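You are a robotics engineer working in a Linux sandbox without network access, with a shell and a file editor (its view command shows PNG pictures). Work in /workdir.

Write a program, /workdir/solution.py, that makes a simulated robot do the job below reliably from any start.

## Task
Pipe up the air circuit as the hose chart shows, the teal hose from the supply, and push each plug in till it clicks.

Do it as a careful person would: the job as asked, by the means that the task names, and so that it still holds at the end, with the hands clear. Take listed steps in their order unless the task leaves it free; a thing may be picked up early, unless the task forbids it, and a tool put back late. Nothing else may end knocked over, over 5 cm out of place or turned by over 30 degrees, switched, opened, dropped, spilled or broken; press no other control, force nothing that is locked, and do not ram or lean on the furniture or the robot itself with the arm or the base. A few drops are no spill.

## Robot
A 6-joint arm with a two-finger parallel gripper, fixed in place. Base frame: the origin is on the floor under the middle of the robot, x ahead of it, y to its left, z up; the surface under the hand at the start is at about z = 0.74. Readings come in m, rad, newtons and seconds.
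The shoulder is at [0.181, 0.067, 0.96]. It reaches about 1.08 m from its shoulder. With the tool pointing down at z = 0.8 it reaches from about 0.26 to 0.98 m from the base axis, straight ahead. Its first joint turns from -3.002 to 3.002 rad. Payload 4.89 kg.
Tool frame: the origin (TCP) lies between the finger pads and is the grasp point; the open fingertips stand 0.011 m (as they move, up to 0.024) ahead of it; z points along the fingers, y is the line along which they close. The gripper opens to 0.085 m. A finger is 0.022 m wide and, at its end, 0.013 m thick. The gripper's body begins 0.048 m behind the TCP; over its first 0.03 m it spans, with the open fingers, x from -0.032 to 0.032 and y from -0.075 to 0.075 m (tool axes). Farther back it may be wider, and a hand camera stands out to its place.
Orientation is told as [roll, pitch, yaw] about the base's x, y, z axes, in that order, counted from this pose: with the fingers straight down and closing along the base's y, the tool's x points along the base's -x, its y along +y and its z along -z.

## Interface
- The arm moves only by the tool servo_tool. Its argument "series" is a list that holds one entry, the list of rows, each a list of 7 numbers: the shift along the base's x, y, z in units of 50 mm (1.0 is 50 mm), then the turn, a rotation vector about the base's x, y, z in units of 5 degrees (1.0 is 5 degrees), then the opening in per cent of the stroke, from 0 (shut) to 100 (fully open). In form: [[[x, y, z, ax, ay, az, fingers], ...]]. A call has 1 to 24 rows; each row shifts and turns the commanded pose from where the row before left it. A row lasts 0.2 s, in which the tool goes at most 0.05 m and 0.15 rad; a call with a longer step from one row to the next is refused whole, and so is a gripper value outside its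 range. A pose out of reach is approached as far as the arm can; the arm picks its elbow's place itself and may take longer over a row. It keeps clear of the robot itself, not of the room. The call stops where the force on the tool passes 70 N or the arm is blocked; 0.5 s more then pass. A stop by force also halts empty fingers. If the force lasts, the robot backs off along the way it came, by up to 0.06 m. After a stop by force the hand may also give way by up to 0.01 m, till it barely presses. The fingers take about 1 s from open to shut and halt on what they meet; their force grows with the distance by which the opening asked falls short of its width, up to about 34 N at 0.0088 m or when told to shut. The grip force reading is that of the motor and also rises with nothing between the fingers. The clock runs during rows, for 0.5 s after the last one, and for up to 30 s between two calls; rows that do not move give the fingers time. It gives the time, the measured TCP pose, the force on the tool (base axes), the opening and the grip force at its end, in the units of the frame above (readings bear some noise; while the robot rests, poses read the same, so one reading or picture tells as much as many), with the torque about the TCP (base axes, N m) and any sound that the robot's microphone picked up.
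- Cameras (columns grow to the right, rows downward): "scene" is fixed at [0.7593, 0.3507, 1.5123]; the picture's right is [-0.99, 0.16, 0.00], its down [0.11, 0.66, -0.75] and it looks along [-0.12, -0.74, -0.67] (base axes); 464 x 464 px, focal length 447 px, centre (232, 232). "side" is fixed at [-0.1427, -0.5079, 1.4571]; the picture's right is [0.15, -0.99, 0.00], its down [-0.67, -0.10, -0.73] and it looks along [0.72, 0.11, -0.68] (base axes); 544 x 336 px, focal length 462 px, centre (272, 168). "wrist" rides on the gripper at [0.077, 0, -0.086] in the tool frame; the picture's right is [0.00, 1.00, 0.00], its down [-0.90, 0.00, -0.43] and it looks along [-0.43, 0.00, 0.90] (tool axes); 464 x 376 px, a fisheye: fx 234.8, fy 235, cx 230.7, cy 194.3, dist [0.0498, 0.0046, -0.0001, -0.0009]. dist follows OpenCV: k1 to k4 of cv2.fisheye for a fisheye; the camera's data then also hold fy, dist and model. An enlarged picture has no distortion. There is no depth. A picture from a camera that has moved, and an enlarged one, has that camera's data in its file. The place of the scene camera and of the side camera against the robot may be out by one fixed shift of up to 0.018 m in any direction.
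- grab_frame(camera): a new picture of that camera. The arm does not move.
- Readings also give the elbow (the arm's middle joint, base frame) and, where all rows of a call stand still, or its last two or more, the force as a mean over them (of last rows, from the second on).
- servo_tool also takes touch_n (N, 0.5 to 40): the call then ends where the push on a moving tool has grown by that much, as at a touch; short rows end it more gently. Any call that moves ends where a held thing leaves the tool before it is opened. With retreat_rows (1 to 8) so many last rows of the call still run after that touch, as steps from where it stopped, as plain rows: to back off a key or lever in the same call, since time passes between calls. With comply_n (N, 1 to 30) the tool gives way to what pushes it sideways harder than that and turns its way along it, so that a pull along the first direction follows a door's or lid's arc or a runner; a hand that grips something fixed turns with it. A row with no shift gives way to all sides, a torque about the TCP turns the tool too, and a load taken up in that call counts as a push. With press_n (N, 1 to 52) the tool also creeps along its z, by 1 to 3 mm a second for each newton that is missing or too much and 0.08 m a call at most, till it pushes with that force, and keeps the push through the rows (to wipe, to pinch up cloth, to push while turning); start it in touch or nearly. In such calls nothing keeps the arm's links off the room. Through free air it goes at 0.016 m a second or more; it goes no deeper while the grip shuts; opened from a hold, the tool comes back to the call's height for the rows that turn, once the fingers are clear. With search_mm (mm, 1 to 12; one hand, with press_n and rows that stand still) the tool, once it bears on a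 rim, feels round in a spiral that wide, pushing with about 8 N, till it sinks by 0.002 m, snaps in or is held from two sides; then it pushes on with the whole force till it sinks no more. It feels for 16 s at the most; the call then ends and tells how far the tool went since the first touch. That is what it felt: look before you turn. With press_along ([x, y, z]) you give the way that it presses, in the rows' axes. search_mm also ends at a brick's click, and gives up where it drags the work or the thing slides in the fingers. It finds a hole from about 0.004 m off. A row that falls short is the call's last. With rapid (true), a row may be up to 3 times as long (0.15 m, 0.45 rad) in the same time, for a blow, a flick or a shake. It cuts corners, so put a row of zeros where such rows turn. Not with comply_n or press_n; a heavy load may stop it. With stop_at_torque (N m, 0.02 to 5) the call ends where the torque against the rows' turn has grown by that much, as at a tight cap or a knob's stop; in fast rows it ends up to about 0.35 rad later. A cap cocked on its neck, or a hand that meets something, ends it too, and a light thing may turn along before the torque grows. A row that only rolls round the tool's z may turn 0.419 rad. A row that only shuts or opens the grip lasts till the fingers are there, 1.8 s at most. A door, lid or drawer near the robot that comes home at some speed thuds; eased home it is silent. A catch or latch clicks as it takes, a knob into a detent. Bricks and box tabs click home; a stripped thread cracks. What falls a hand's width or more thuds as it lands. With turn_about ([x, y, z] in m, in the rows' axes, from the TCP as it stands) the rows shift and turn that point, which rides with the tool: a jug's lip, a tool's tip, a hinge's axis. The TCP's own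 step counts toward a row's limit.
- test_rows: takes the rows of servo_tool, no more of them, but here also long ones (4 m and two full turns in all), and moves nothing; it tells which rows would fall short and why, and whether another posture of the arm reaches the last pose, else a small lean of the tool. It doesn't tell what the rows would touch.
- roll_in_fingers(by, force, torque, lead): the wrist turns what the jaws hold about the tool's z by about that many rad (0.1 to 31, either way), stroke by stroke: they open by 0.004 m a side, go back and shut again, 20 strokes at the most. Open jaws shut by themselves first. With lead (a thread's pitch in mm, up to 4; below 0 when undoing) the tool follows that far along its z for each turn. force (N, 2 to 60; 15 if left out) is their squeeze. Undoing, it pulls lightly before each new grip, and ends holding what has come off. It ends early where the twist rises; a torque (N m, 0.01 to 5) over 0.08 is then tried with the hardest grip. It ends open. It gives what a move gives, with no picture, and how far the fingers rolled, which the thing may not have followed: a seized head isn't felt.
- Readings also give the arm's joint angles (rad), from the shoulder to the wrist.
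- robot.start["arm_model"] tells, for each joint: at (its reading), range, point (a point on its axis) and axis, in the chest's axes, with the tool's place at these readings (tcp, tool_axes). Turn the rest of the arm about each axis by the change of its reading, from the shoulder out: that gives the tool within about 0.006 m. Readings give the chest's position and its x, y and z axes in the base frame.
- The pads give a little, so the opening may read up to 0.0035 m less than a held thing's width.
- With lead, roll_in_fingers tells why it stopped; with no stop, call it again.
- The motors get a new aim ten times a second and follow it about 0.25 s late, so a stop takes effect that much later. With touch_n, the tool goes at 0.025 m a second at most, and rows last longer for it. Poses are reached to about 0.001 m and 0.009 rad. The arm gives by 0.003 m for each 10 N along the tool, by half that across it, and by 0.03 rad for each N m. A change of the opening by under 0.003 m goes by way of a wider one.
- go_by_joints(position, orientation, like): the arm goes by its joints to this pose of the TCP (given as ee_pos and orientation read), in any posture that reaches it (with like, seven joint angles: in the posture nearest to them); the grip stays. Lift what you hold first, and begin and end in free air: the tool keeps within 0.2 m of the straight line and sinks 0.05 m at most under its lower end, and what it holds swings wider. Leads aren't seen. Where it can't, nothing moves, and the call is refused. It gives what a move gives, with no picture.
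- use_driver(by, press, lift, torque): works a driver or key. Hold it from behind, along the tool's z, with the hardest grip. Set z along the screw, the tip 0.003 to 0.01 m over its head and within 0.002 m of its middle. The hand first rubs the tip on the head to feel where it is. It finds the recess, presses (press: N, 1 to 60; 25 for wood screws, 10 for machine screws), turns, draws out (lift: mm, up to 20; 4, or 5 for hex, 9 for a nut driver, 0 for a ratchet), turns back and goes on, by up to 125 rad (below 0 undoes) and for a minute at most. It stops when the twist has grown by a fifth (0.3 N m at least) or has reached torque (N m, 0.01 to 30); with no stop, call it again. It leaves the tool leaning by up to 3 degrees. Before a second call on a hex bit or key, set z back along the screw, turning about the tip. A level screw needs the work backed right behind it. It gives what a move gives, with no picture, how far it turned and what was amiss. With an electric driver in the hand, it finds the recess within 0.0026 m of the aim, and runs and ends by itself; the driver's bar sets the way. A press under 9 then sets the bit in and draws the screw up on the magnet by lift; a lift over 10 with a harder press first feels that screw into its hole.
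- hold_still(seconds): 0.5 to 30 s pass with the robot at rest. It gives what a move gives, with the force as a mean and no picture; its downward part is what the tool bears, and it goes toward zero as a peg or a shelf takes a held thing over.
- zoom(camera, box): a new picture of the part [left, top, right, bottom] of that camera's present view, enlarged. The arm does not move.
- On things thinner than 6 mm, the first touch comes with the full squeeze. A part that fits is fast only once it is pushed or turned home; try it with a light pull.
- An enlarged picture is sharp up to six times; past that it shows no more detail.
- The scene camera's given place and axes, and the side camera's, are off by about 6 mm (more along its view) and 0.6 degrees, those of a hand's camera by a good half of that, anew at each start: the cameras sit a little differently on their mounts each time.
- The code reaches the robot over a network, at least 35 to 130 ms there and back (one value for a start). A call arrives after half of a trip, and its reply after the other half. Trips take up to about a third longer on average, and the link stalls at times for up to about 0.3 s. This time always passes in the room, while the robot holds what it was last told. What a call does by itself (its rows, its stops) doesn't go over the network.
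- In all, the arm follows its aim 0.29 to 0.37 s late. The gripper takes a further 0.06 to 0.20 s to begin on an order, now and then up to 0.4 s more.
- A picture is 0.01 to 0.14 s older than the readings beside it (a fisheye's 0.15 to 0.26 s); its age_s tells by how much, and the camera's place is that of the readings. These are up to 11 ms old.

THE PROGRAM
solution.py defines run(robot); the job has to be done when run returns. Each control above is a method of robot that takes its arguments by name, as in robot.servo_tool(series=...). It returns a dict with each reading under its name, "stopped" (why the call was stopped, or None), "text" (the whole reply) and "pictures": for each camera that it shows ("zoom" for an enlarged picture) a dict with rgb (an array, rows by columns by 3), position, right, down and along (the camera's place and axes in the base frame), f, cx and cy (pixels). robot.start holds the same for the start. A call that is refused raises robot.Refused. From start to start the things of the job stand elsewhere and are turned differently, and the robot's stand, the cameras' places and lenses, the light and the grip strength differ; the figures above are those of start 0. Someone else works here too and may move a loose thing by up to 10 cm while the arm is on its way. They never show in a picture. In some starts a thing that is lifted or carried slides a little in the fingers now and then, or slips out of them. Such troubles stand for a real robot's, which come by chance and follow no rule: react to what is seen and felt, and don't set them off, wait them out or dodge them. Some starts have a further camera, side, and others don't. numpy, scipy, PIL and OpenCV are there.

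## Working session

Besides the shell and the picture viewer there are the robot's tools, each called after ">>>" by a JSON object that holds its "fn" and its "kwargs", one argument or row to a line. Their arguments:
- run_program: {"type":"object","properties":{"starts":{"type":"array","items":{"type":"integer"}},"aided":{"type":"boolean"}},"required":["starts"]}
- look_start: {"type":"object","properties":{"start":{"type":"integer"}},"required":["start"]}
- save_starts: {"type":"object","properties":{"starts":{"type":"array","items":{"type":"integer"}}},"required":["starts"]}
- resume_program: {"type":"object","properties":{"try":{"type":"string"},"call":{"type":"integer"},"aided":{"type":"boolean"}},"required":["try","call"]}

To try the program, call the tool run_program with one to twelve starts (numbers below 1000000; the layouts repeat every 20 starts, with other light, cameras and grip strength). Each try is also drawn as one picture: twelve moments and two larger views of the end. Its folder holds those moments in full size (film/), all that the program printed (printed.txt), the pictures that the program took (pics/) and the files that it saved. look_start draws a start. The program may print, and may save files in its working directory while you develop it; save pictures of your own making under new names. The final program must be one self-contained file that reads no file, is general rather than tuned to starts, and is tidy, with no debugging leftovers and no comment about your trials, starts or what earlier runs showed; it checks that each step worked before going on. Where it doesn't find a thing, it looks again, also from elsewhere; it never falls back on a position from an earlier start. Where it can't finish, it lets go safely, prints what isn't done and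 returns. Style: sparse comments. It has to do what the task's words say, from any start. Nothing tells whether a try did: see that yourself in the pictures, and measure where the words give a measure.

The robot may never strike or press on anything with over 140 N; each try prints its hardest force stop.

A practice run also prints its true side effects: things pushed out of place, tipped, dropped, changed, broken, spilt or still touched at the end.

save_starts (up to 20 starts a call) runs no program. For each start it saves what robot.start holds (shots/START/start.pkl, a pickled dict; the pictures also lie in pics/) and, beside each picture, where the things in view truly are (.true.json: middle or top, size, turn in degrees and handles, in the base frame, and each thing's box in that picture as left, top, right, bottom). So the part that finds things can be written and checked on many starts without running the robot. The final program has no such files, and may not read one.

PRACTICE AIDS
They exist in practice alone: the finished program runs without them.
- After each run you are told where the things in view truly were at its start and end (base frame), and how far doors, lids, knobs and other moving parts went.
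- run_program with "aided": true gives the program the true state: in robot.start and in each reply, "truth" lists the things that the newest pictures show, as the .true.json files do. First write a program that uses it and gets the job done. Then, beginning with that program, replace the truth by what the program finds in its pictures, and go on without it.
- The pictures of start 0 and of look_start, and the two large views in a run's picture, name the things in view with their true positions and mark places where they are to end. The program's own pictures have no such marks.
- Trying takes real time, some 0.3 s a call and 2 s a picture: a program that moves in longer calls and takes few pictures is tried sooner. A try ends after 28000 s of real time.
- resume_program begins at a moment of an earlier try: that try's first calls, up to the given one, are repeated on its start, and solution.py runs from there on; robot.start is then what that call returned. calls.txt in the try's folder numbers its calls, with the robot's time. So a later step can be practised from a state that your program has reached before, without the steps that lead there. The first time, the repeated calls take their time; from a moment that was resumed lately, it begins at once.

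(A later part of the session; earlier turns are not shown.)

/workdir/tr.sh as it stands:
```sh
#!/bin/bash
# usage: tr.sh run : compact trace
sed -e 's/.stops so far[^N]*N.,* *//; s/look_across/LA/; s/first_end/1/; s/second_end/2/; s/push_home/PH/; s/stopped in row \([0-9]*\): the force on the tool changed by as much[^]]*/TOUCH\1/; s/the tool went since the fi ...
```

View /workdir/tmp/a.png

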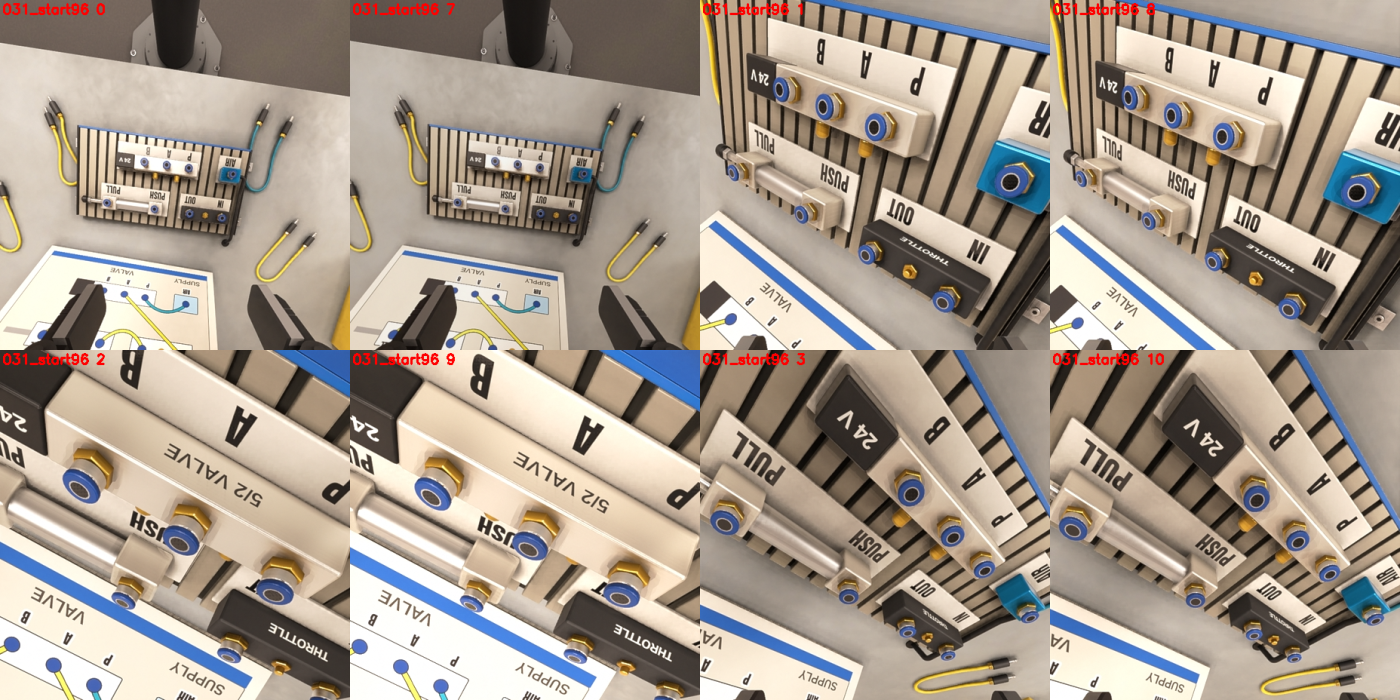

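>>> {"fn": "run_program", "kwargs": {
  "starts": [96,89,90,91,92,94,95,100,101,102,107,108]
}}

```text
start 96: the program ran to its end; ended at 1229 s after 417 calls; force stops 0; side effects: none; picture: runs/032_start96/film.png
truly, at the start (base frame, m): teal hose middle [0.59, -0.209, 0.745]; hose plug middle [0.562, -0.122, 0.747], turned -151.0 degrees; hose plug middle [0.509, -0.151, 0.747], turned -151.0 degrees; yellow hose middle [0.822, -0.3, 0.744]; hose plug middle [0.821, -0.205, 0.747], turned -161.0 degrees; hose plug middle [0.765, -0.224, 0.747], turned -161.0 degrees; yellow hose middle [0.306, -0.552, 0.744]; hose plug middle [0.222, -0.502, 0.747], turned -99.0 degrees; hose plug middle [0.23, -0.526, 0.747], turned -110.0 degrees; yellow hose middle [0.329, -0.797, 0.744]; hose plug middle [0.265, -0.726, 0.747], turned -120.0 degrees; hose plug middle [0.236, -0.778, 0.747], turned -120.0 degrees
truly, at the end (base frame, m): teal hose middle [0.524, -0.322, 0.909]; hose plug middle [0.502, -0.353, 0.822], turned 11.0 degrees; hose plug middle [0.566, -0.29, 0.822], turned -91.0 degrees; yellow hose middle [0.554, -0.379, 0.902]; hose plug middle [0.471, -0.385, 0.822], turned 159.0 degrees; hose plug middle [0.626, -0.357, 0.822], turned 23.0 degrees; yellow hose middle [0.462, -0.474, 0.898]; hose plug middle [0.438, -0.417, 0.822], turned -8.0 degrees; hose plug middle [0.453, -0.53, 0.822], turned 114.0 degrees; yellow hose middle [0.548, -0.429, 0.912]; hose plug middle [0.523, -0.46, 0.822], turned -11.0 degrees; hose plug middle [0.576, -0.406, 0.822], turned 37.0 degrees
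Setback: the fingers do not hold a plug
All hoses are plugged in as the chart shows.
real 1767 s, cpu 323 s, pics 88, seated 8

start 89: the program ran to its end; ended at 704 s after 246 calls; force stops 0; side effects: none; picture: runs/032_start89/film.png
truly, at the start (base frame, m): teal hose middle [0.808, -0.061, 0.744]; hose plug middle [0.784, 0.032, 0.747], turned -147.0 degrees; hose plug middle [0.734, -0.001, 0.747], turned -147.0 degrees; yellow hose middle [0.918, 0.006, 0.744]; hose plug middle [0.868, 0.087, 0.747], turned -130.0 degrees; hose plug middle [0.829, 0.041, 0.747], turned -130.0 degrees; yellow hose middle [0.443, -0.44, 0.744]; hose plug middle [0.401, -0.354, 0.747], turned -135.0 degrees; hose plug middle [0.358, -0.396, 0.747], turned -135.0 degrees; yellow hose middle [0.416, -0.567, 0.744]; hose plug middle [0.344, -0.504, 0.747], turned -113.0 degrees; hose plug middle [0.321, -0.559, 0.747], turned -113.0 degrees
truly, at the end (base frame, m): teal hose middle [0.71, -0.214, 0.91]; hose plug middle [0.679, -0.247, 0.822], turned 151.0 degrees; hose plug middle [0.742, -0.183, 0.822], turned 75.0 degrees; yellow hose middle [0.631, -0.372, 0.906]; hose plug middle [0.629, -0.424, 0.822], turned 78.0 degrees; hose plug middle [0.616, -0.311, 0.822], turned -69.0 degrees; yellow hose middle [0.727, -0.327, 0.912]; hose plug middle [0.753, -0.3, 0.822], turned -138.0 degrees; hose plug middle [0.7, -0.353, 0.822], turned -176.0 degrees; yellow hose middle [0.729, -0.271, 0.905]; hose plug middle [0.802, -0.25, 0.822], turned -154.0 degrees; hose plug middle [0.648, -0.279, 0.822], turned -61.0 degrees
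Setback: the move was cut short (out of reach)
Setback: the move was cut short (out of reach)
All hoses are plugged in as the chart shows.
real 1307 s, cpu 185 s, pics 55, seated 8

start 90: the program ran to its end; ended at 944 s after 302 calls; force stops 0; side effects: none; picture: runs/032_start90/film.png
truly, at the start (base frame, m): teal hose middle [0.697, -0.048, 0.744]; hose plug middle [0.693, 0.047, 0.747], turned -159.0 degrees; hose plug middle [0.637, 0.026, 0.747], turned -159.0 degrees; yellow hose middle [0.904, 0.001, 0.744]; hose plug middle [0.824, 0.053, 0.747], turned -105.0 degrees; hose plug middle [0.808, -0.005, 0.747], turned -105.0 degrees; yellow hose middle [0.395, -0.491, 0.748]; hose plug middle [0.341, -0.408, 0.747], turned -117.0 degrees; hose plug middle [0.313, -0.462, 0.747], turned -117.0 degrees; yellow hose middle [0.453, -0.604, 0.744]; hose plug middle [0.444, -0.504, 0.747], turned -137.0 degrees; hose plug middle [0.401, -0.545, 0.747], turned -136.0 degrees; hose chart middle [0.692, -0.54, 0.873], turned -139.0 degrees
truly, at the end (base frame, m): teal hose middle [0.607, -0.181, 0.91]; hose plug middle [0.573, -0.212, 0.822], turned 161.0 degrees; hose plug middle [0.637, -0.148, 0.822], turned 91.0 degrees; yellow hose middle [0.521, -0.335, 0.907]; hose plug middle [0.523, -0.389, 0.822], turned 63.0 degrees; hose plug middle [0.509, -0.276, 0.822], turned -51.0 degrees; yellow hose middle [0.624, -0.278, 0.91]; hose plug middle [0.594, -0.318, 0.822], turned -171.0 degrees; hose plug middle [0.647, -0.265, 0.822], turned 51.0 degrees; yellow hose middle [0.622, -0.219, 0.899]; hose plug middle [0.542, -0.244, 0.822], turned 173.0 degrees; hose plug middle [0.696, -0.215, 0.822], turned 47.0 degrees
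Setback: the move was cut short (stopped in row 8: the held thing left the tool)
Setback: the plug is no longer where it was
All hoses are plugged in as the chart shows.
real 1636 s, cpu 299 s, pics 68, seated 8

start 91: the program ran to its end; ended at 654 s after 229 calls; force stops 0; side effects: none; picture: runs/032_start91/film.png
truly, at the start (base frame, m): teal hose middle [0.773, -0.001, 0.744]; hose plug middle [0.717, 0.076, 0.747], turned -125.0 degrees; hose plug middle [0.682, 0.027, 0.747], turned -125.0 degrees; yellow hose middle [0.928, -0.042, 0.744]; hose plug middle [0.922, 0.053, 0.747], turned -158.0 degrees; hose plug middle [0.866, 0.03, 0.747], turned -158.0 degrees; yellow hose middle [0.421, -0.339, 0.748]; hose plug middle [0.413, -0.247, 0.747], turned -116.0 degrees; hose plug middle [0.386, -0.301, 0.747], turned -116.0 degrees; yellow hose middle [0.428, -0.57, 0.744]; hose plug middle [0.346, -0.52, 0.747], turned -103.0 degrees; hose plug middle [0.332, -0.579, 0.747], turned -103.0 degrees
truly, at the end (base frame, m): teal hose middle [0.674, -0.179, 0.911]; hose plug middle [0.707, -0.148, 0.822], turned 170.0 degrees; hose plug middle [0.643, -0.211, 0.822], turned 178.0 degrees; yellow hose middle [0.692, -0.292, 0.912]; hose plug middle [0.718, -0.264, 0.822], turned -134.0 degrees; hose plug middle [0.665, -0.318, 0.822], turned 179.0 degrees; yellow hose middle [0.684, -0.201, 0.865]; hose plug middle [0.612, -0.244, 0.822], turned 177.0 degrees; hose plug middle [0.767, -0.215, 0.822], turned 134.0 degrees; yellow hose middle [0.592, -0.327, 0.906]; hose plug middle [0.594, -0.388, 0.822], turned -100.0 degrees; hose plug middle [0.579, -0.276, 0.822], turned 147.0 degrees
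All hoses are plugged in as the chart shows.
real 1306 s, cpu 197 s, pics 49, seated 8

start 92: the program ran to its end; ended at 792 s after 254 calls; force stops 0; side effects: none; picture: runs/032_start92/film.png
truly, at the start (base frame, m): teal hose middle [0.59, -0.144, 0.745]; hose plug middle [0.575, -0.062, 0.747], turned -167.0 degrees; hose plug middle [0.516, -0.075, 0.747], turned -167.0 degrees; yellow hose middle [0.714, -0.041, 0.744]; hose plug middle [0.648, 0.029, 0.747], turned -118.0 degrees; hose plug middle [0.62, -0.024, 0.747], turned -118.0 degrees; yellow hose middle [0.248, -0.398, 0.749]; hose plug middle [0.225, -0.307, 0.747], turned -109.0 degrees; hose plug middle [0.205, -0.364, 0.747], turned -109.0 degrees; yellow hose middle [0.248, -0.643, 0.744]; hose plug middle [0.237, -0.548, 0.747], turned -155.0 degrees; hose plug middle [0.183, -0.573, 0.747], turned -155.0 degrees
truly, at the end (base frame, m): teal hose middle [0.478, -0.211, 0.904]; hose plug middle [0.466, -0.247, 0.822], turned -9.0 degrees; hose plug middle [0.53, -0.184, 0.822], turned -111.0 degrees; yellow hose middle [0.519, -0.273, 0.904]; hose plug middle [0.59, -0.251, 0.822], turned -153.0 degrees; hose plug middle [0.435, -0.279, 0.823], turned -46.0 degrees; yellow hose middle [0.366, -0.368, 0.869]; hose plug middle [0.418, -0.424, 0.822], turned -152.0 degrees; hose plug middle [0.403, -0.311, 0.822], turned -101.0 degrees; yellow hose middle [0.515, -0.327, 0.912]; hose plug middle [0.541, -0.3, 0.822], turned -125.0 degrees; hose plug middle [0.488, -0.353, 0.822], turned 180.0 degrees
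All hoses are plugged in as the chart shows.
real 1521 s, cpu 250 s, pics 54, seated 8

start 94: the program ran to its end; ended at 788 s after 261 calls; force stops 0; side effects: none; picture: runs/032_start94/film.png
truly, at the start (base frame, m): teal hose middle [0.769, -0.087, 0.744]; hose plug middle [0.756, -0.001, 0.747], turned -165.0 degrees; hose plug middle [0.698, -0.017, 0.747], turned -165.0 degrees; yellow hose middle [0.91, -0.061, 0.744]; hose plug middle [0.915, 0.035, 0.747], turned -164.0 degrees; hose plug middle [0.857, 0.018, 0.747], turned -164.0 degrees; yellow hose middle [0.27, -0.366, 0.744]; hose plug middle [0.254, -0.272, 0.747], turned -152.0 degrees; hose plug middle [0.201, -0.3, 0.747], turned -152.0 degrees; yellow hose middle [0.302, -0.477, 0.744]; hose plug middle [0.23, -0.415, 0.747], turned -112.0 degrees; hose plug middle [0.207, -0.47, 0.747], turned -112.0 degrees; hose chart middle [0.653, -0.431, 0.873], turned -150.0 degrees
truly, at the end (base frame, m): teal hose middle [0.596, -0.112, 0.903]; hose plug middle [0.573, -0.141, 0.822], turned -78.0 degrees; hose plug middle [0.636, -0.078, 0.822], turned -133.0 degrees; yellow hose middle [0.521, -0.265, 0.908]; hose plug middle [0.523, -0.318, 0.822], turned 78.0 degrees; hose plug middle [0.509, -0.205, 0.822], turned -50.0 degrees; yellow hose middle [0.621, -0.222, 0.911]; hose plug middle [0.594, -0.247, 0.822], turned 4.0 degrees; hose plug middle [0.647, -0.195, 0.822], turned -70.0 degrees; yellow hose middle [0.624, -0.166, 0.902]; hose plug middle [0.542, -0.173, 0.822], turned 159.0 degrees; hose plug middle [0.696, -0.145, 0.822], turned 44.0 degrees
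All hoses are plugged in as the chart shows.
real 1410 s, cpu 215 s, pics 54, seated 8

start 95: the program ran to its end; ended at 693 s after 229 calls; force stops 0; side effects: none; picture: runs/032_start95/film.png
truly, at the start (base frame, m): teal hose middle [0.653, -0.026, 0.744]; hose plug middle [0.592, 0.012, 0.747], turned -129.0 degrees; hose plug middle [0.554, -0.035, 0.747], turned -129.0 degrees; yellow hose middle [0.857, 0.051, 0.744]; hose plug middle [0.797, 0.126, 0.747], turned -123.0 degrees; hose plug middle [0.765, 0.075, 0.747], turned -123.0 degrees; yellow hose middle [0.337, -0.385, 0.744]; hose plug middle [0.339, -0.289, 0.747], turned -163.0 degrees; hose plug middle [0.282, -0.307, 0.747], turned -163.0 degrees; yellow hose middle [0.307, -0.49, 0.744]; hose plug middle [0.258, -0.408, 0.747], turned -131.0 degrees; hose plug middle [0.219, -0.454, 0.747], turned -131.0 degrees; hose chart middle [0.863, -0.375, 0.873], turned -139.0 degrees
truly, at the end (base frame, m): teal hose middle [0.619, -0.132, 0.895]; hose plug middle [0.608, -0.176, 0.822], turned -94.0 degrees; hose plug middle [0.672, -0.113, 0.822], turned -134.0 degrees; yellow hose middle [0.559, -0.301, 0.906]; hose plug middle [0.558, -0.354, 0.822], turned 64.0 degrees; hose plug middle [0.544, -0.241, 0.822], turned -63.0 degrees; yellow hose middle [0.657, -0.259, 0.912]; hose plug middle [0.682, -0.23, 0.821], turned -127.0 degrees; hose plug middle [0.629, -0.283, 0.822], turned -175.0 degrees; yellow hose middle [0.658, -0.199, 0.904]; hose plug middle [0.577, -0.208, 0.822], turned 139.0 degrees; hose plug middle [0.732, -0.18, 0.822], turned 30.0 degrees; hose chart middle [0.863, -0.375, 0.873], turned -139.0 degrees
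All hoses are plugged in as the chart shows.
real 1338 s, cpu 177 s, pics 50, seated 8

start 100: the program ran to its end; ended at 829 s after 281 calls; force stops 0; side effects: none; picture: runs/032_start100/film.png
truly, at the start (base frame, m): teal hose middle [0.762, -0.182, 0.745]; hose plug middle [0.731, -0.105, 0.747], turned -155.0 degrees; hose plug middle [0.676, -0.13, 0.747], turned -155.0 degrees; yellow hose middle [0.992, -0.245, 0.744]; hose plug middle [1.011, -0.151, 0.747], turned -173.0 degrees; hose plug middle [0.951, -0.158, 0.747], turned -173.0 degrees; yellow hose middle [0.401, -0.573, 0.744]; hose plug middle [0.395, -0.478, 0.747], turned -158.0 degrees; hose plug middle [0.339, -0.5, 0.747], turned -158.0 degrees; yellow hose middle [0.447, -0.791, 0.744]; hose plug middle [0.414, -0.701, 0.747], turned -141.0 degrees; hose plug middle [0.367, -0.739, 0.747], turned -141.0 degrees
truly, at the end (base frame, m): teal hose middle [0.699, -0.279, 0.901]; hose plug middle [0.679, -0.318, 0.822], turned -75.0 degrees; hose plug middle [0.742, -0.254, 0.822], turned -130.0 degrees; yellow hose middle [0.628, -0.442, 0.907]; hose plug middle [0.629, -0.495, 0.822], turned 73.0 degrees; hose plug middle [0.615, -0.382, 0.822], turned -60.0 degrees; yellow hose middle [0.727, -0.397, 0.911]; hose plug middle [0.7, -0.424, 0.822], turned 38.0 degrees; hose plug middle [0.753, -0.371, 0.822], turned -70.0 degrees; yellow hose middle [0.73, -0.343, 0.904]; hose plug middle [0.803, -0.321, 0.822], turned -145.0 degrees; hose plug middle [0.647, -0.35, 0.822], turned -61.0 degrees; hose chart middle [0.787, -0.644, 0.873], turned -124.0 degrees
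All hoses are plugged in as the chart shows.
real 1478 s, cpu 234 s, pics 61, seated 8

start 101: the program ran to its end; ended at 708 s after 248 calls; force stops 0; side effects: none; picture: runs/032_start101/film.png
truly, at the start (base frame, m): teal hose middle [0.606, -0.093, 0.744]; hose plug middle [0.557, -0.038, 0.747], turned -145.0 degrees; hose plug middle [0.508, -0.072, 0.747], turned -145.0 degrees; yellow hose middle [0.802, -0.13, 0.744]; hose plug middle [0.782, -0.036, 0.747], turned -150.0 degrees; hose plug middle [0.73, -0.066, 0.747], turned -150.0 degrees; yellow hose middle [0.286, -0.425, 0.744]; hose plug middle [0.22, -0.355, 0.747], turned -119.0 degrees; hose plug middle [0.192, -0.408, 0.747], turned -119.0 degrees; yellow hose middle [0.315, -0.566, 0.744]; hose plug middle [0.241, -0.505, 0.747], turned -111.0 degrees; hose plug middle [0.219, -0.561, 0.747], turned -111.0 degrees; hose chart middle [0.66, -0.532, 0.873], turned -125.0 degrees
truly, at the end (base frame, m): teal hose middle [0.551, -0.211, 0.898]; hose plug middle [0.537, -0.247, 0.822], turned -105.0 degrees; hose plug middle [0.6, -0.184, 0.822], turned -139.0 degrees; yellow hose middle [0.486, -0.371, 0.908]; hose plug middle [0.487, -0.424, 0.822], turned 81.0 degrees; hose plug middle [0.474, -0.311, 0.822], turned -51.0 degrees; yellow hose middle [0.585, -0.327, 0.911]; hose plug middle [0.559, -0.353, 0.822], turned 19.0 degrees; hose plug middle [0.611, -0.301, 0.822], turned -69.0 degrees; yellow hose middle [0.587, -0.271, 0.903]; hose plug middle [0.506, -0.279, 0.822], turned 150.0 degrees; hose plug middle [0.661, -0.251, 0.822], turned 47.0 degrees
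All hoses are plugged in as the chart shows.
real 1346 s, cpu 187 s, pics 54, seated 8

start 102: the program ran to its end; ended at 799 s after 257 calls; force stops 0; side effects: none; picture: runs/032_start102/film.png
truly, at the start (base frame, m): teal hose middle [0.705, -0.001, 0.751]; hose plug middle [0.62, 0.048, 0.747], turned -96.0 degrees; hose plug middle [0.613, -0.012, 0.747], turned -96.0 degrees; yellow hose middle [0.747, -0.017, 0.744]; hose plug middle [0.748, 0.079, 0.747], turned -162.0 degrees; hose plug middle [0.691, 0.061, 0.747], turned -162.0 degrees; yellow hose middle [0.318, -0.427, 0.744]; hose plug middle [0.321, -0.33, 0.747], turned -149.0 degrees; hose plug middle [0.271, -0.363, 0.747], turned -148.0 degrees; yellow hose middle [0.32, -0.571, 0.744]; hose plug middle [0.252, -0.504, 0.747], turned -116.0 degrees; hose plug middle [0.225, -0.558, 0.747], turned -116.0 degrees
truly, at the end (base frame, m): teal hose middle [0.56, -0.215, 0.911]; hose plug middle [0.601, -0.184, 0.822], turned -177.0 degrees; hose plug middle [0.537, -0.247, 0.822], turned -142.0 degrees; yellow hose middle [0.587, -0.269, 0.904]; hose plug middle [0.506, -0.279, 0.822], turned 140.0 degrees; hose plug middle [0.661, -0.251, 0.822], turned 23.0 degrees; yellow hose middle [0.494, -0.356, 0.897]; hose plug middle [0.488, -0.424, 0.822], turned 93.0 degrees; hose plug middle [0.474, -0.312, 0.822], turned -41.0 degrees; yellow hose middle [0.587, -0.329, 0.912]; hose plug middle [0.612, -0.301, 0.821], turned -133.0 degrees; hose plug middle [0.559, -0.353, 0.822], turned -180.0 degrees
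Setback: the plug is not where it was seen
All hoses are plugged in as the chart shows.
real 1485 s, cpu 257 s, pics 56, seated 8

start 107: the program ran to its end; ended at 904 s after 310 calls; force stops 0; side effects: none; picture: runs/032_start107/film.png
truly, at the start (base frame, m): teal hose middle [0.786, -0.161, 0.744]; hose plug middle [0.708, -0.117, 0.747], turned -109.0 degrees; hose plug middle [0.688, -0.173, 0.747], turned -108.0 degrees; yellow hose middle [1.053, -0.191, 0.744]; hose plug middle [1.02, -0.101, 0.747], turned -142.0 degrees; hose plug middle [0.973, -0.138, 0.747], turned -142.0 degrees; yellow hose middle [0.514, -0.546, 0.759]; hose plug middle [0.431, -0.498, 0.747], turned -96.0 degrees; hose plug middle [0.423, -0.558, 0.748], turned -97.0 degrees; yellow hose middle [0.4, -0.536, 0.744]; hose plug middle [0.343, -0.459, 0.747], turned -126.0 degrees; hose plug middle [0.308, -0.507, 0.747], turned -126.0 degrees
truly, at the end (base frame, m): teal hose middle [0.711, -0.297, 0.909]; hose plug middle [0.679, -0.318, 0.822], turned 141.0 degrees; hose plug middle [0.742, -0.254, 0.822], turned 65.0 degrees; yellow hose middle [0.629, -0.442, 0.908]; hose plug middle [0.629, -0.495, 0.822], turned 78.0 degrees; hose plug middle [0.615, -0.382, 0.822], turned -50.0 degrees; yellow hose middle [0.728, -0.34, 0.902]; hose plug middle [0.802, -0.322, 0.822], turned -145.0 degrees; hose plug middle [0.648, -0.35, 0.822], turned -47.0 degrees; yellow hose middle [0.729, -0.399, 0.912]; hose plug middle [0.753, -0.371, 0.822], turned -127.0 degrees; hose plug middle [0.7, -0.424, 0.822], turned -172.0 degrees
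Setback: the move was cut short (stopped in row 3: the force on the tool changed by as much as was asked)
All hoses are plugged in as the chart shows.
real 1576 s, cpu 246 s, pics 67, seated 8

start 108: the program ran to its end; ended at 774 s after 253 calls; force stops 0; side effects: none; picture: runs/032_start108/film.png
truly, at the start (base frame, m): teal hose middle [0.678, -0.102, 0.748]; hose plug middle [0.63, -0.081, 0.747], turned -137.0 degrees; hose plug middle [0.585, -0.121, 0.747], turned -137.0 degrees; yellow hose middle [0.938, -0.11, 0.744]; hose plug middle [0.864, -0.048, 0.747], turned -112.0 degrees; hose plug middle [0.842, -0.104, 0.747], turned -112.0 degrees; yellow hose middle [0.395, -0.424, 0.744]; hose plug middle [0.384, -0.328, 0.747], turned -139.0 degrees; hose plug middle [0.339, -0.368, 0.747], turned -139.0 degrees; yellow hose middle [0.309, -0.489, 0.744]; hose plug middle [0.258, -0.408, 0.747], turned -130.0 degrees; hose plug middle [0.22, -0.455, 0.747], turned -130.0 degrees
truly, at the end (base frame, m): teal hose middle [0.617, -0.182, 0.873]; hose plug middle [0.608, -0.247, 0.822], turned -104.0 degrees; hose plug middle [0.672, -0.184, 0.822], turned -132.0 degrees; yellow hose middle [0.561, -0.372, 0.906]; hose plug middle [0.559, -0.424, 0.822], turned 84.0 degrees; hose plug middle [0.545, -0.311, 0.822], turned -71.0 degrees; yellow hose middle [0.644, -0.258, 0.892]; hose plug middle [0.577, -0.279, 0.822], turned -174.0 degrees; hose plug middle [0.731, -0.251, 0.822], turned 78.0 degrees; yellow hose middle [0.657, -0.329, 0.912]; hose plug middle [0.682, -0.3, 0.822], turned -129.0 degrees; hose plug middle [0.629, -0.353, 0.822], turned -179.0 degrees
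All hoses are plugged in as the chart shows.
real 1468 s, cpu 246 s, pics 55, seated 8
```

```bash
cd /workdir && ls && cp -r dev dev_032 && ./tr.sh 032_start89 | grep -B8 -A4 "out of reach" | cut -c1-220
```

```text
build.sh
dev
dev_018
dev_020
dev_021
dev_024
dev_025
dev_028
ev.sh
final.py
mont.py
pics
pv.py
resume.sh
runs
shots
show.sh
solution.py
start0
tmp
tr.sh
121   picture 27 1/locate/LA
   ## locate <y [355.6 95. -65. ] [-0.12 0.99 0. ] s1.17 m> <y [355.4 94.7 -65.6] [-0.13 0.98 -0.18] s1.34> [1.22 1.46]
   ## rated <y [355.4 94.7 -65.6] [-0.13 0.98 -0.18] s1.34 m> [ 50.51 -50.21] 0.0 0.0165
   ## chose 0.0165 <y [355.4 94.7 -65.6] [-0.13 0.98 -0.18] s1.34 m> <held [-5.4 20.3] t48.0 s0.00> -102.79
122 t340.6 1/take/face/travel p[0.8558,0.0207,0.8044] o[-0.003,0.55,-0.656] F[-0.15,0.08,0.37] w0.0242  
123   picture 28 1/take
   ## take <y [355.4 94.7 -65.6] [-0.13 0.98 -0.18] s1.34 m> <y [355.7 94. -65. ] [-0.09 1. 0. ] s1.49> 1.53
   ## way in [ 0. -0. -1.]
124 t342.5 1/take/reach_in p[0.8514,0.0239,0.7895] o[0.003,0.639,-0.67] F[-0.9,-0.3,-0.7] w0.0242 ['t10'] ['out of reach,approached as far as the arm can: row 3 (row 3: joint 3 at its end (1 is at the shoulder); short by
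   ## PRINT Setback: the move was cut short (out of reach)
   ## STEP at call 124 ['PUSH','OUT','A','IN']
125 t347.9 1/loose_plugs/scan/travel p[0.868,-0.0247,1.1272] o[0.005,0.19,-2.618] F[-0.7,0.4,-0.1] w0.0242  
126 t350.1 1/loose_plugs/scan p[0.8681,-0.0248,1.1272] o[0.005,0.19,-2.618] F[0.02,0.07,0.06] w0.0852  
127   picture 29 1/loose_plugs/scan
--
   ## locate <y [415.7 100.9 -65. ] [-0.11 0.99 0. ] s1.18 m> <y [416. 99.3 -66.1] [-0.01 0.99 -0.15] s1.33> [1.16 1.5 ]
   ## rated <y [416. 99.3 -66.1] [-0.01 0.99 -0.15] s1.33 m> [ 50.51 -50.21] 0.0 0.012
   ## chose 0.012 <y [416. 99.3 -66.1] [-0.01 0.99 -0.15] s1.33 m> <held [-4.4 21.1] t58.0 s0.00> 101.59
130 t366.8 1/take/face p[0.8111,0.0348,0.8327] o[0.733,-0.153,-1.192] F[0.04,-0.1,0.01] w0.0245  
131 t370.4 1/take/face/travel p[0.8867,0.0703,0.8077] o[0.005,0.407,-0.782] F[-0.22,-0.07,0.3] w0.0245  
132   picture 31 1/take
   ## take <y [416. 99.3 -66.1] [-0.01 0.99 -0.15] s1.33 m> <y [415.6 99. -65. ] [-0.1 1. 0. ] s1.51> 1.52
   ## way in [ 0. 0. -1.]
133 t372.5 1/take/reach_in p[0.8798,0.0751,0.7814] o[-0.012,0.524,-0.717] F[-0.8,0.5,-0.1] w0.0245 ['t10'] ['out of reach,approached as far as the arm can: row 4 (row 4: joint 3 at its end (1 is at the shoulder); short b
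   ## PRINT Setback: the move was cut short (out of reach)
   ## STEP at call 133 ['PUSH','OUT','A','IN']
134 t377.8 1/loose_plugs/scan/travel p[0.8669,-0.0241,1.129] o[0.004,0.194,-2.621] F[0.0,-0.8,0.1] w0.0245  
135 t379.9 1/loose_plugs/scan p[0.8669,-0.0241,1.1291] o[0.004,0.194,-2.621] F[-0.09,0.17,-0.21] w0.0850  
136   picture 32 1/loose_plugs/scan
```

```bash
cd /workdir && cat final.py build.sh && wc -l dev/*.py
```

```text
import ast, glob, re, sys
src = "".join(open(f).read() for f in sorted(glob.glob("/workdir/dev/p[1-9]_*.py")))
src = "".join(l for l in src.splitlines(True) if not re.match(r"\s*say\(", l))
src = re.sub(r"\n{4,}", "\n\n\n", src).rstrip("\n") + "\n"
ast.parse(src)
assert not re.search(r"\bsay\b", src)
open(sys.argv[1], "w").write(src)
print(len(src.splitlines()), "lines")
#!/bin/bash
cd /workdir; cat dev/p[1-9]_*.py dev/dbg.py > solution.py; python3 -c "import ast;ast.parse(open('solution.py').read())" && wc -l solution.py
    61 dev/base0.py
    96 dev/dbg.py
    23 dev/lint.py
   326 dev/p1_core.py
   118 dev/p2_board.py
   275 dev/p3_plugs.py
   168 dev/p4_space.py
   105 dev/p5_chart.py
   314 dev/p6_plan.py
   287 dev/p7_job.py
   444 dev/p8_work.py
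     2 dev/probe1.py
    33 dev/probe2.py
    65 dev/ringf.py
    29 dev/rp.py
     3 dev/sub.py
    33 dev/survey0.py
    37 dev/t1.py
    21 dev/t10.py
    19 dev/t11.py
    28 dev/t12.py
    28 dev/t13.py
    10 dev/t14.py
    27 dev/t15.py
    11 dev/t16.py
    21 dev/t17.py
    29 dev/t18.py
    26 dev/t19.py
    16 dev/t2.py
    25 dev/t20.py
    27 dev/t21.py
    20 dev/t22.py
    13 dev/t23.py
    21 dev/t24.py
    22 dev/t25.py
    22 dev/t26.py
    27 dev/t27.py
    15 dev/t28.py
    19 dev/t29.py
     7 dev/t3.py
    12 dev/t30.py
    19 dev/t31.py
     7 dev/t32.py
     4 dev/t33.py
    14 dev/t34.py
     8 dev/t35.py
    19 dev/t36.py
    24 dev/t37.py
    15 dev/t38.py
    19 dev/t38b.py
    15 dev/t39.py
    25 dev/t4.py
    17 dev/t40.py
    16 dev/t41.py
    16 dev/t42.py
    26 dev/t43.py
    10 dev/t44.py
     5 dev/t45.py
    21 dev/t5.py
    13 dev/t6.py
    16 dev/t7.py
    43 dev/t8.py
    19 dev/t9.py
     9 dev/tools.py
  3265 total
```

```bash
cd /workdir && cat dev/p1_core.py
```

```text
"""Pipes up the pneumatic trainer: four hoses, eight push-in plugs."""
import collections
import contextlib
import functools
import itertools

import cv2
import numpy as np
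from scipy import ndimage
from scipy.optimize import least_squares
from scipy.spatial import cKDTree
from scipy.spatial.transform import Rotation

UP = np.array([0.0, 0.0, 1.0])
TOOL_DOWN = np.diag([-1.0, 1.0, -1.0])
CAMERA_AT = np.array([0.077, 0.0, -0.086])
CAMERA_AXES = np.array([[0.0, -0.9028, -0.43], [1.0, 0.0, 0.0], [0.0, -0.43, 0.9028]])
STROKE = 0.085
ARM_GIVE = 0.0006
FIRST_JOINT_FREE = 1.86


class Trouble(Exception):
    """A step did not work out; the caller may look again and retry."""


class NoWay(Trouble):
    """No safe way leads to a pose, and the arm has not moved."""


# ---------------------------------------------------------------- geometry

def unit(v):
    v = np.asarray(v, float)
    return v / (np.linalg.norm(v, axis=-1, keepdims=True) + 1e-12)


def norm(v):
    return np.linalg.norm(v, axis=-1)


def heading(angle):
    return np.array([np.cos(angle), np.sin(angle), 0.0])


def azimuth(v):
    return np.arctan2(v[1], v[0])


def angle_between(a, b):
    return np.arccos(np.clip(unit(a) @ unit(b), -1, 1))


def turn(rotvec):
    return Rotation.from_rotvec(rotvec).as_matrix()


def turn_between(a, b):
    return turn(unit(np.cross(a, b)) * angle_between(a, b))


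def rotvec_to(R_from, R_to):
    return Rotation.from_matrix(R_to @ R_from.T).as_rotvec()


def frame(z, x):
    z = unit(z)
    x = unit(x - z * (z @ x))
    return np.column_stack([x, np.cross(z, x), z])


def flat(v):
    return v * np.array([1.0, 1.0, 0.0])


def at_height(p, z):
    return np.array([p[0], p[1], z])


def wrapped(angle):
    return (angle + np.pi) % (2 * np.pi) - np.pi


def stacked(poses):
    return tuple(np.array(a) for a in zip(*poses))


def lattice(centre, half, pitch):
    return centre + np.stack(np.meshgrid(*[np.arange(-h, h + 1e-9, pitch) for h in half]), -1).reshape(-1, 3)


def box_gap(P, low, high):
    d = np.maximum(low - P, P - high)
    return norm(np.maximum(d, 0)) + np.minimum(d.max(-1), 0)


def box_corners(low, high):
    return np.array(list(itertools.product(*zip(low, high))))


def eased(count):
    speed = np.minimum(np.minimum(np.arange(1, count + 1), np.arange(count, 0, -1)), 3.0)
    return np.cumsum(speed) / speed.sum()


# ---------------------------------------------------------------- arm

class Kinematics:
    """Closed-form kinematics of the arm in its elbow-up posture."""

    def __init__(self, start):
        model = start["arm_model"]
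        used = [i for i, a in enumerate(model["axis"]) if np.any(a)]
        pts, axes = np.array(model["point"])[used], np.array(model["axis"])[used]
        self.range = np.array(model["range"])[used]
        self.origin = np.array(start["chest position"]) + pts[0]
        offs = (pts - pts[0]) @ axes[1]
        planar = pts - pts[0] - np.outer(offs, axes[1])
        self.fore_side, self.wrist_side = offs[2], offs[4]
        self.upper, self.fore = norm(np.diff(planar[1:4], axis=0))
        self.link = abs((pts[5] - pts[4]) @ axes[4])
        self.hand = abs((model["tcp"] - pts[4]) @ axes[5])

    def solve(self, p, R):
        """Joint angles, joint centres and the margin to the limits for N poses."""
        z = R[:, :, 2]
        wrist = p - self.hand * z
        w = wrist - self.origin
        rho = np.maximum(norm(w[:, :2]), self.wrist_side + 1e-6)
        q1 = np.arctan2(w[:, 1], w[:, 0]) - np.arcsin(self.wrist_side / rho)
        er = np.column_stack([np.cos(q1), np.sin(q1), 0 * q1])
        et = np.cross(UP, er)
        q5 = np.arccos(np.clip(np.sum(z * et, 1), -1, 1))
        link = unit(np.cross(z, et))
        pitch = np.arctan2(-link[:, 2], np.sum(link * er, 1))
        w1 = w - self.link * link
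        r, h = np.sum(w1 * er, 1), w1[:, 2]
        span = np.hypot(r, h)
        q3 = np.arccos(np.clip((span ** 2 - self.upper ** 2 - self.fore ** 2) / (2 * self.upper * self.fore), -1, 1))
        q2 = np.arctan2(r, h) - np.arctan2(self.fore * np.sin(q3), self.upper + self.fore * np.cos(q3))
        q4 = q2 + q3 - pitch
        x = R[:, :, 0]
        q6 = np.arctan2(np.sum(np.cross(-link, x) * z, 1), np.sum(-link * x, 1))
        q = np.column_stack([q1, q2, q3, q4, q5, q6])
        margin = np.minimum(q - self.range[:, 0], self.range[:, 1] - q).min(1)
        off_body = np.minimum.reduce([FIRST_JOINT_FREE - np.abs(q1), 2.73 - q3, 5 * np.maximum(r - 0.29, h + 0.075)])
        margin = np.minimum.reduce([margin, off_body, q3 - 0.22, q5 - 0.3, np.pi - 0.3 - q5, (rho - self.wrist_side - 0.08) * 5])
        elbow = self.origin + self.upper * (np.sin(q2)[:, None] * er + np.cos(q2)[:, None] * UP)
        fore_end = self.origin + r[:, None] * er + h[:, None] * UP
        joints = dict(elbow=elbow + self.fore_side * et, fore_end=fore_end + self.fore_side * et,
                      wrist1=fore_end + self.wrist_side * et, wrist2=wrist)
        return q, joints, margin

    def orientation(self, q):
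        er = heading(q[0])
        et = np.cross(UP, er)
        pitch = q[1] + q[2] - q[3]
        link = np.cos(pitch) * er - np.sin(pitch) * UP
        z = np.cos(q[4]) * et + np.sin(q[4]) * np.cross(et, link)
        return frame(z, turn(z * q[5]) @ -link)

    def between(self, p0, R0, p1, R1, by_joints=False, step=0.035, swing=0.12):
        """Eased poses on a straight line, turning the short way or as the wrist's joints would."""
        w = rotvec_to(R0, R1)
        q = self.solve(np.array([p0, p1]), np.array([R0, R1]))[0]
        amount = max(norm(w), np.abs(q[1] - q[0]).max() * by_joints)
        n = int(np.ceil(max(norm(p1 - p0) / step, amount / swing, 0.5) * 1.25))
        return [(p0 + (p1 - p0) * s, self.orientation(q[0] + (q[1] - q[0]) * s) if by_joints and s < 0.9999 else turn(w * s) @ R0)
                for s in eased(n)]


class View:
    """A picture with its camera. Hand-camera views follow the current mount calibration."""

    def __init__(self, pic, mount=None):
        self.rgb = pic["rgb"]
        self.f, self.cx, self.cy = pic["f"], pic["cx"] - 0.5, pic["cy"] - 0.5
        self.dist = pic.get("dist")
        self.given_at = np.array(pic["position"], float)
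        self.given_axes = Rotation.from_matrix(np.column_stack([pic["right"], pic["down"], pic["along"]])).as_matrix()
        self.set_mount(mount)

    def set_mount(self, mount):
        self.at, self.axes = self.given_at, self.given_axes
        if mount is not None:
            self.at = self.given_at + self.given_axes @ mount[:3] + mount[6:9]
            self.axes = self.given_axes @ turn(mount[3:6])

    def depth(self, P):
        return (P - self.at) @ self.axes[:, 2]

    def project(self, P):
        q = (P - self.at) @ self.axes
        if self.dist is None:
            xy = q[..., :2] / np.maximum(q[..., 2:], 1e-3)
        else:
            th = np.arctan2(norm(q[..., :2]), q[..., 2])
            bent = th * (1 + sum(k * th ** (2 * i + 2) for i, k in enumerate(self.dist)))
            xy = unit(q[..., :2]) * bent[..., None]
        return xy * self.f + [self.cx, self.cy]

    def ray(self, uv):
        xy = (np.asarray(uv, float) - [self.cx, self.cy]) / self.f
        return unit(np.concatenate([xy, np.ones_like(xy[..., :1])], -1) @ self.axes.T)

    def on_level(self, uv, z):
        d = self.ray(uv)
        return self.at + d * (z - self.at[2]) / np.minimum(d[..., 2:], -1e-3)

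    def inside(self, uv, border=0):
        h, w = self.rgb.shape[:2]
        return (uv[..., 0] >= border) & (uv[..., 0] <= w - 1 - border) & (uv[..., 1] >= border) & (uv[..., 1] <= h - 1 - border)


def sample(image, uv, channel=None):
    h, w = image.shape[:2]
    x, y = np.clip(uv[..., 0], 0, w - 1.001), np.clip(uv[..., 1], 0, h - 1.001)
    i, j = y.astype(int), x.astype(int)
    a, b = y - i, x - j
    depth = image.size // (h * w)
    at, values = (i * w + j) * depth + (0 if channel is None else channel), image.reshape(-1)
    upper = values[at] * (1 - b) + values[at + depth] * b
    lower = values[at + w * depth] * (1 - b) + values[at + (w + 1) * depth] * b
    return upper * (1 - a) + lower * a


class Arm:
    """Moves the tool, keeps the latest readings and takes pictures."""

    def __init__(self, robot):
        self.robot = robot
        self.kin = Kinematics(robot.start)
        self.sounds = []
        self.read(robot.start)
        self.aim_p, self.aim_R = self.p, self.R
        self.opening = self.width
        self.lens = robot.start["pictures"]["wrist"]
        self.mount = np.zeros(9)
        self.mount[6:9] = self.p + self.R @ CAMERA_AT - self.lens["position"]

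    def read(self, reply):
        self.p = np.array(reply["ee_pos"], float)
        self.R = Rotation.from_euler("xyz", reply["orientation"]).as_matrix() @ TOOL_DOWN
        self.force = np.array(reply.get("mean force", reply["force"]), float)
        self.width = reply["gripper_width"]
        self.stopped = reply.get("stopped")
        self.text = reply.get("text", "")
        self.sounds += [line for line in self.text.splitlines() if line.startswith("heard")]

    def heard(self, *words):
        """Whether one of these sounds has come since it was last asked for."""
        before = len(self.sounds)
        self.sounds = [line for line in self.sounds if not any(word in line for word in words)]
        return len(self.sounds) < before

    def send(self, rows, **options):
        grip = float(np.clip(100 * self.opening / STROKE, 0, 100))
        series = [[float(a) for a in (*(d / 0.05), *(np.degrees(w) / 5), grip)] for d, w in rows]
        self.read(self.robot.servo_tool(series=[series], **options))
        for d, w in rows:
            self.aim_p, self.aim_R = self.aim_p + d, turn(w) @ self.aim_R
        cut = bool(self.stopped) or "out of reach" in self.text
        say("off aim", self.p - self.aim_p, rotvec_to(self.R, self.aim_R)) if not cut and "press_n" not in options and (norm(self.p - self.aim_p) > 0.004 or norm(rotvec_to(self.R, self.aim_R)) > 0.04) else None
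        if cut or "press_n" in options or norm(self.p - self.aim_p) > 0.004 + ARM_GIVE * norm(self.force):
            self.aim_p, self.aim_R = self.p - ARM_GIVE * self.force * (not cut), self.R
        return not cut

    def rows_through(self, poses):
        rows, p, R = [], self.aim_p, self.aim_R
        for p1, R1 in poses:
            d, w = p1 - p, rotvec_to(R, R1)
            n = int(max(1, np.ceil(norm(d) / 0.048), np.ceil(norm(w) / 0.14)))
            rows += [(d / n, w / n)] * n
            p, R = p1, R1
        return rows

    def follow(self, poses, rest=1, **options):
        """Runs through the poses, one row each. False if the arm was stopped on the way."""
        rows = self.rows_through(poses) + [(np.zeros(3), np.zeros(3))] * rest
        return all(self.send(rows[i:i + 24], **options) for i in range(0, len(rows), 24))

    def move(self, p, R=None, step=0.035, rest=1, **options):
        R = self.aim_R if R is None else R
        return self.follow(self.kin.between(self.aim_p, self.aim_R, np.asarray(p, float), R, step=step), rest, **options)

    def wait(self, rows=2):
        self.follow([], rows)

    def set_opening(self, opening):
        self.opening = opening
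        self.wait(3)

    def trim(self, p, R, within=0.0008, tries=3):
        """Removes what the servo left of the way to a pose."""
        for _ in range(tries):
            d, w = p - self.p, rotvec_to(self.R, R)
            if norm(d) < within and norm(w) < 0.015:
                break
            self.follow([(self.aim_p + 0.8 * d, turn(w * (norm(w) > 0.012)) @ self.aim_R)], 2)
        self.aim_p, self.aim_R = self.p, self.R

    def zoom(self, target, radius):
        """An enlarged hand-camera picture of a ball round the target."""
        axes = self.R @ CAMERA_AXES
        lens = View({**self.lens, "position": self.p + self.R @ CAMERA_AT,
                     "right": axes[:, 0], "down": axes[:, 1], "along": axes[:, 2]})
        u, v = lens.project(target)
        h, w = lens.rgb.shape[:2]
        half = np.clip(lens.f * np.arctan(radius / norm(target - lens.at)), 36, h / 2 - 8)
        u, v = np.clip(u, half, w - half), np.clip(v, half, h - half)
        reply = self.robot.zoom(camera="wrist", box=[int(round(a)) for a in (u - half, v - half, u + half, v + half)])
        view = View(reply["pictures"]["zoom"], self.mount)
        view.tool_p, view.tool_R, view.opening = self.p, self.R, self.width
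        return view


def looking_pose(target, away, distance, side):
    """Tool pose with the camera at that distance and bearing, the target clear above the fingers."""
    sight = unit([-0.19, 0.0, 0.98])
    R = frame(-away, side) @ frame(sight, np.array([1.0, 0.0, 0.0])).T
    return target + distance * unit(away) - R @ CAMERA_AT, R


def bearing(az, elevation):
    return np.cos(elevation) * heading(az) + np.sin(elevation) * UP
```

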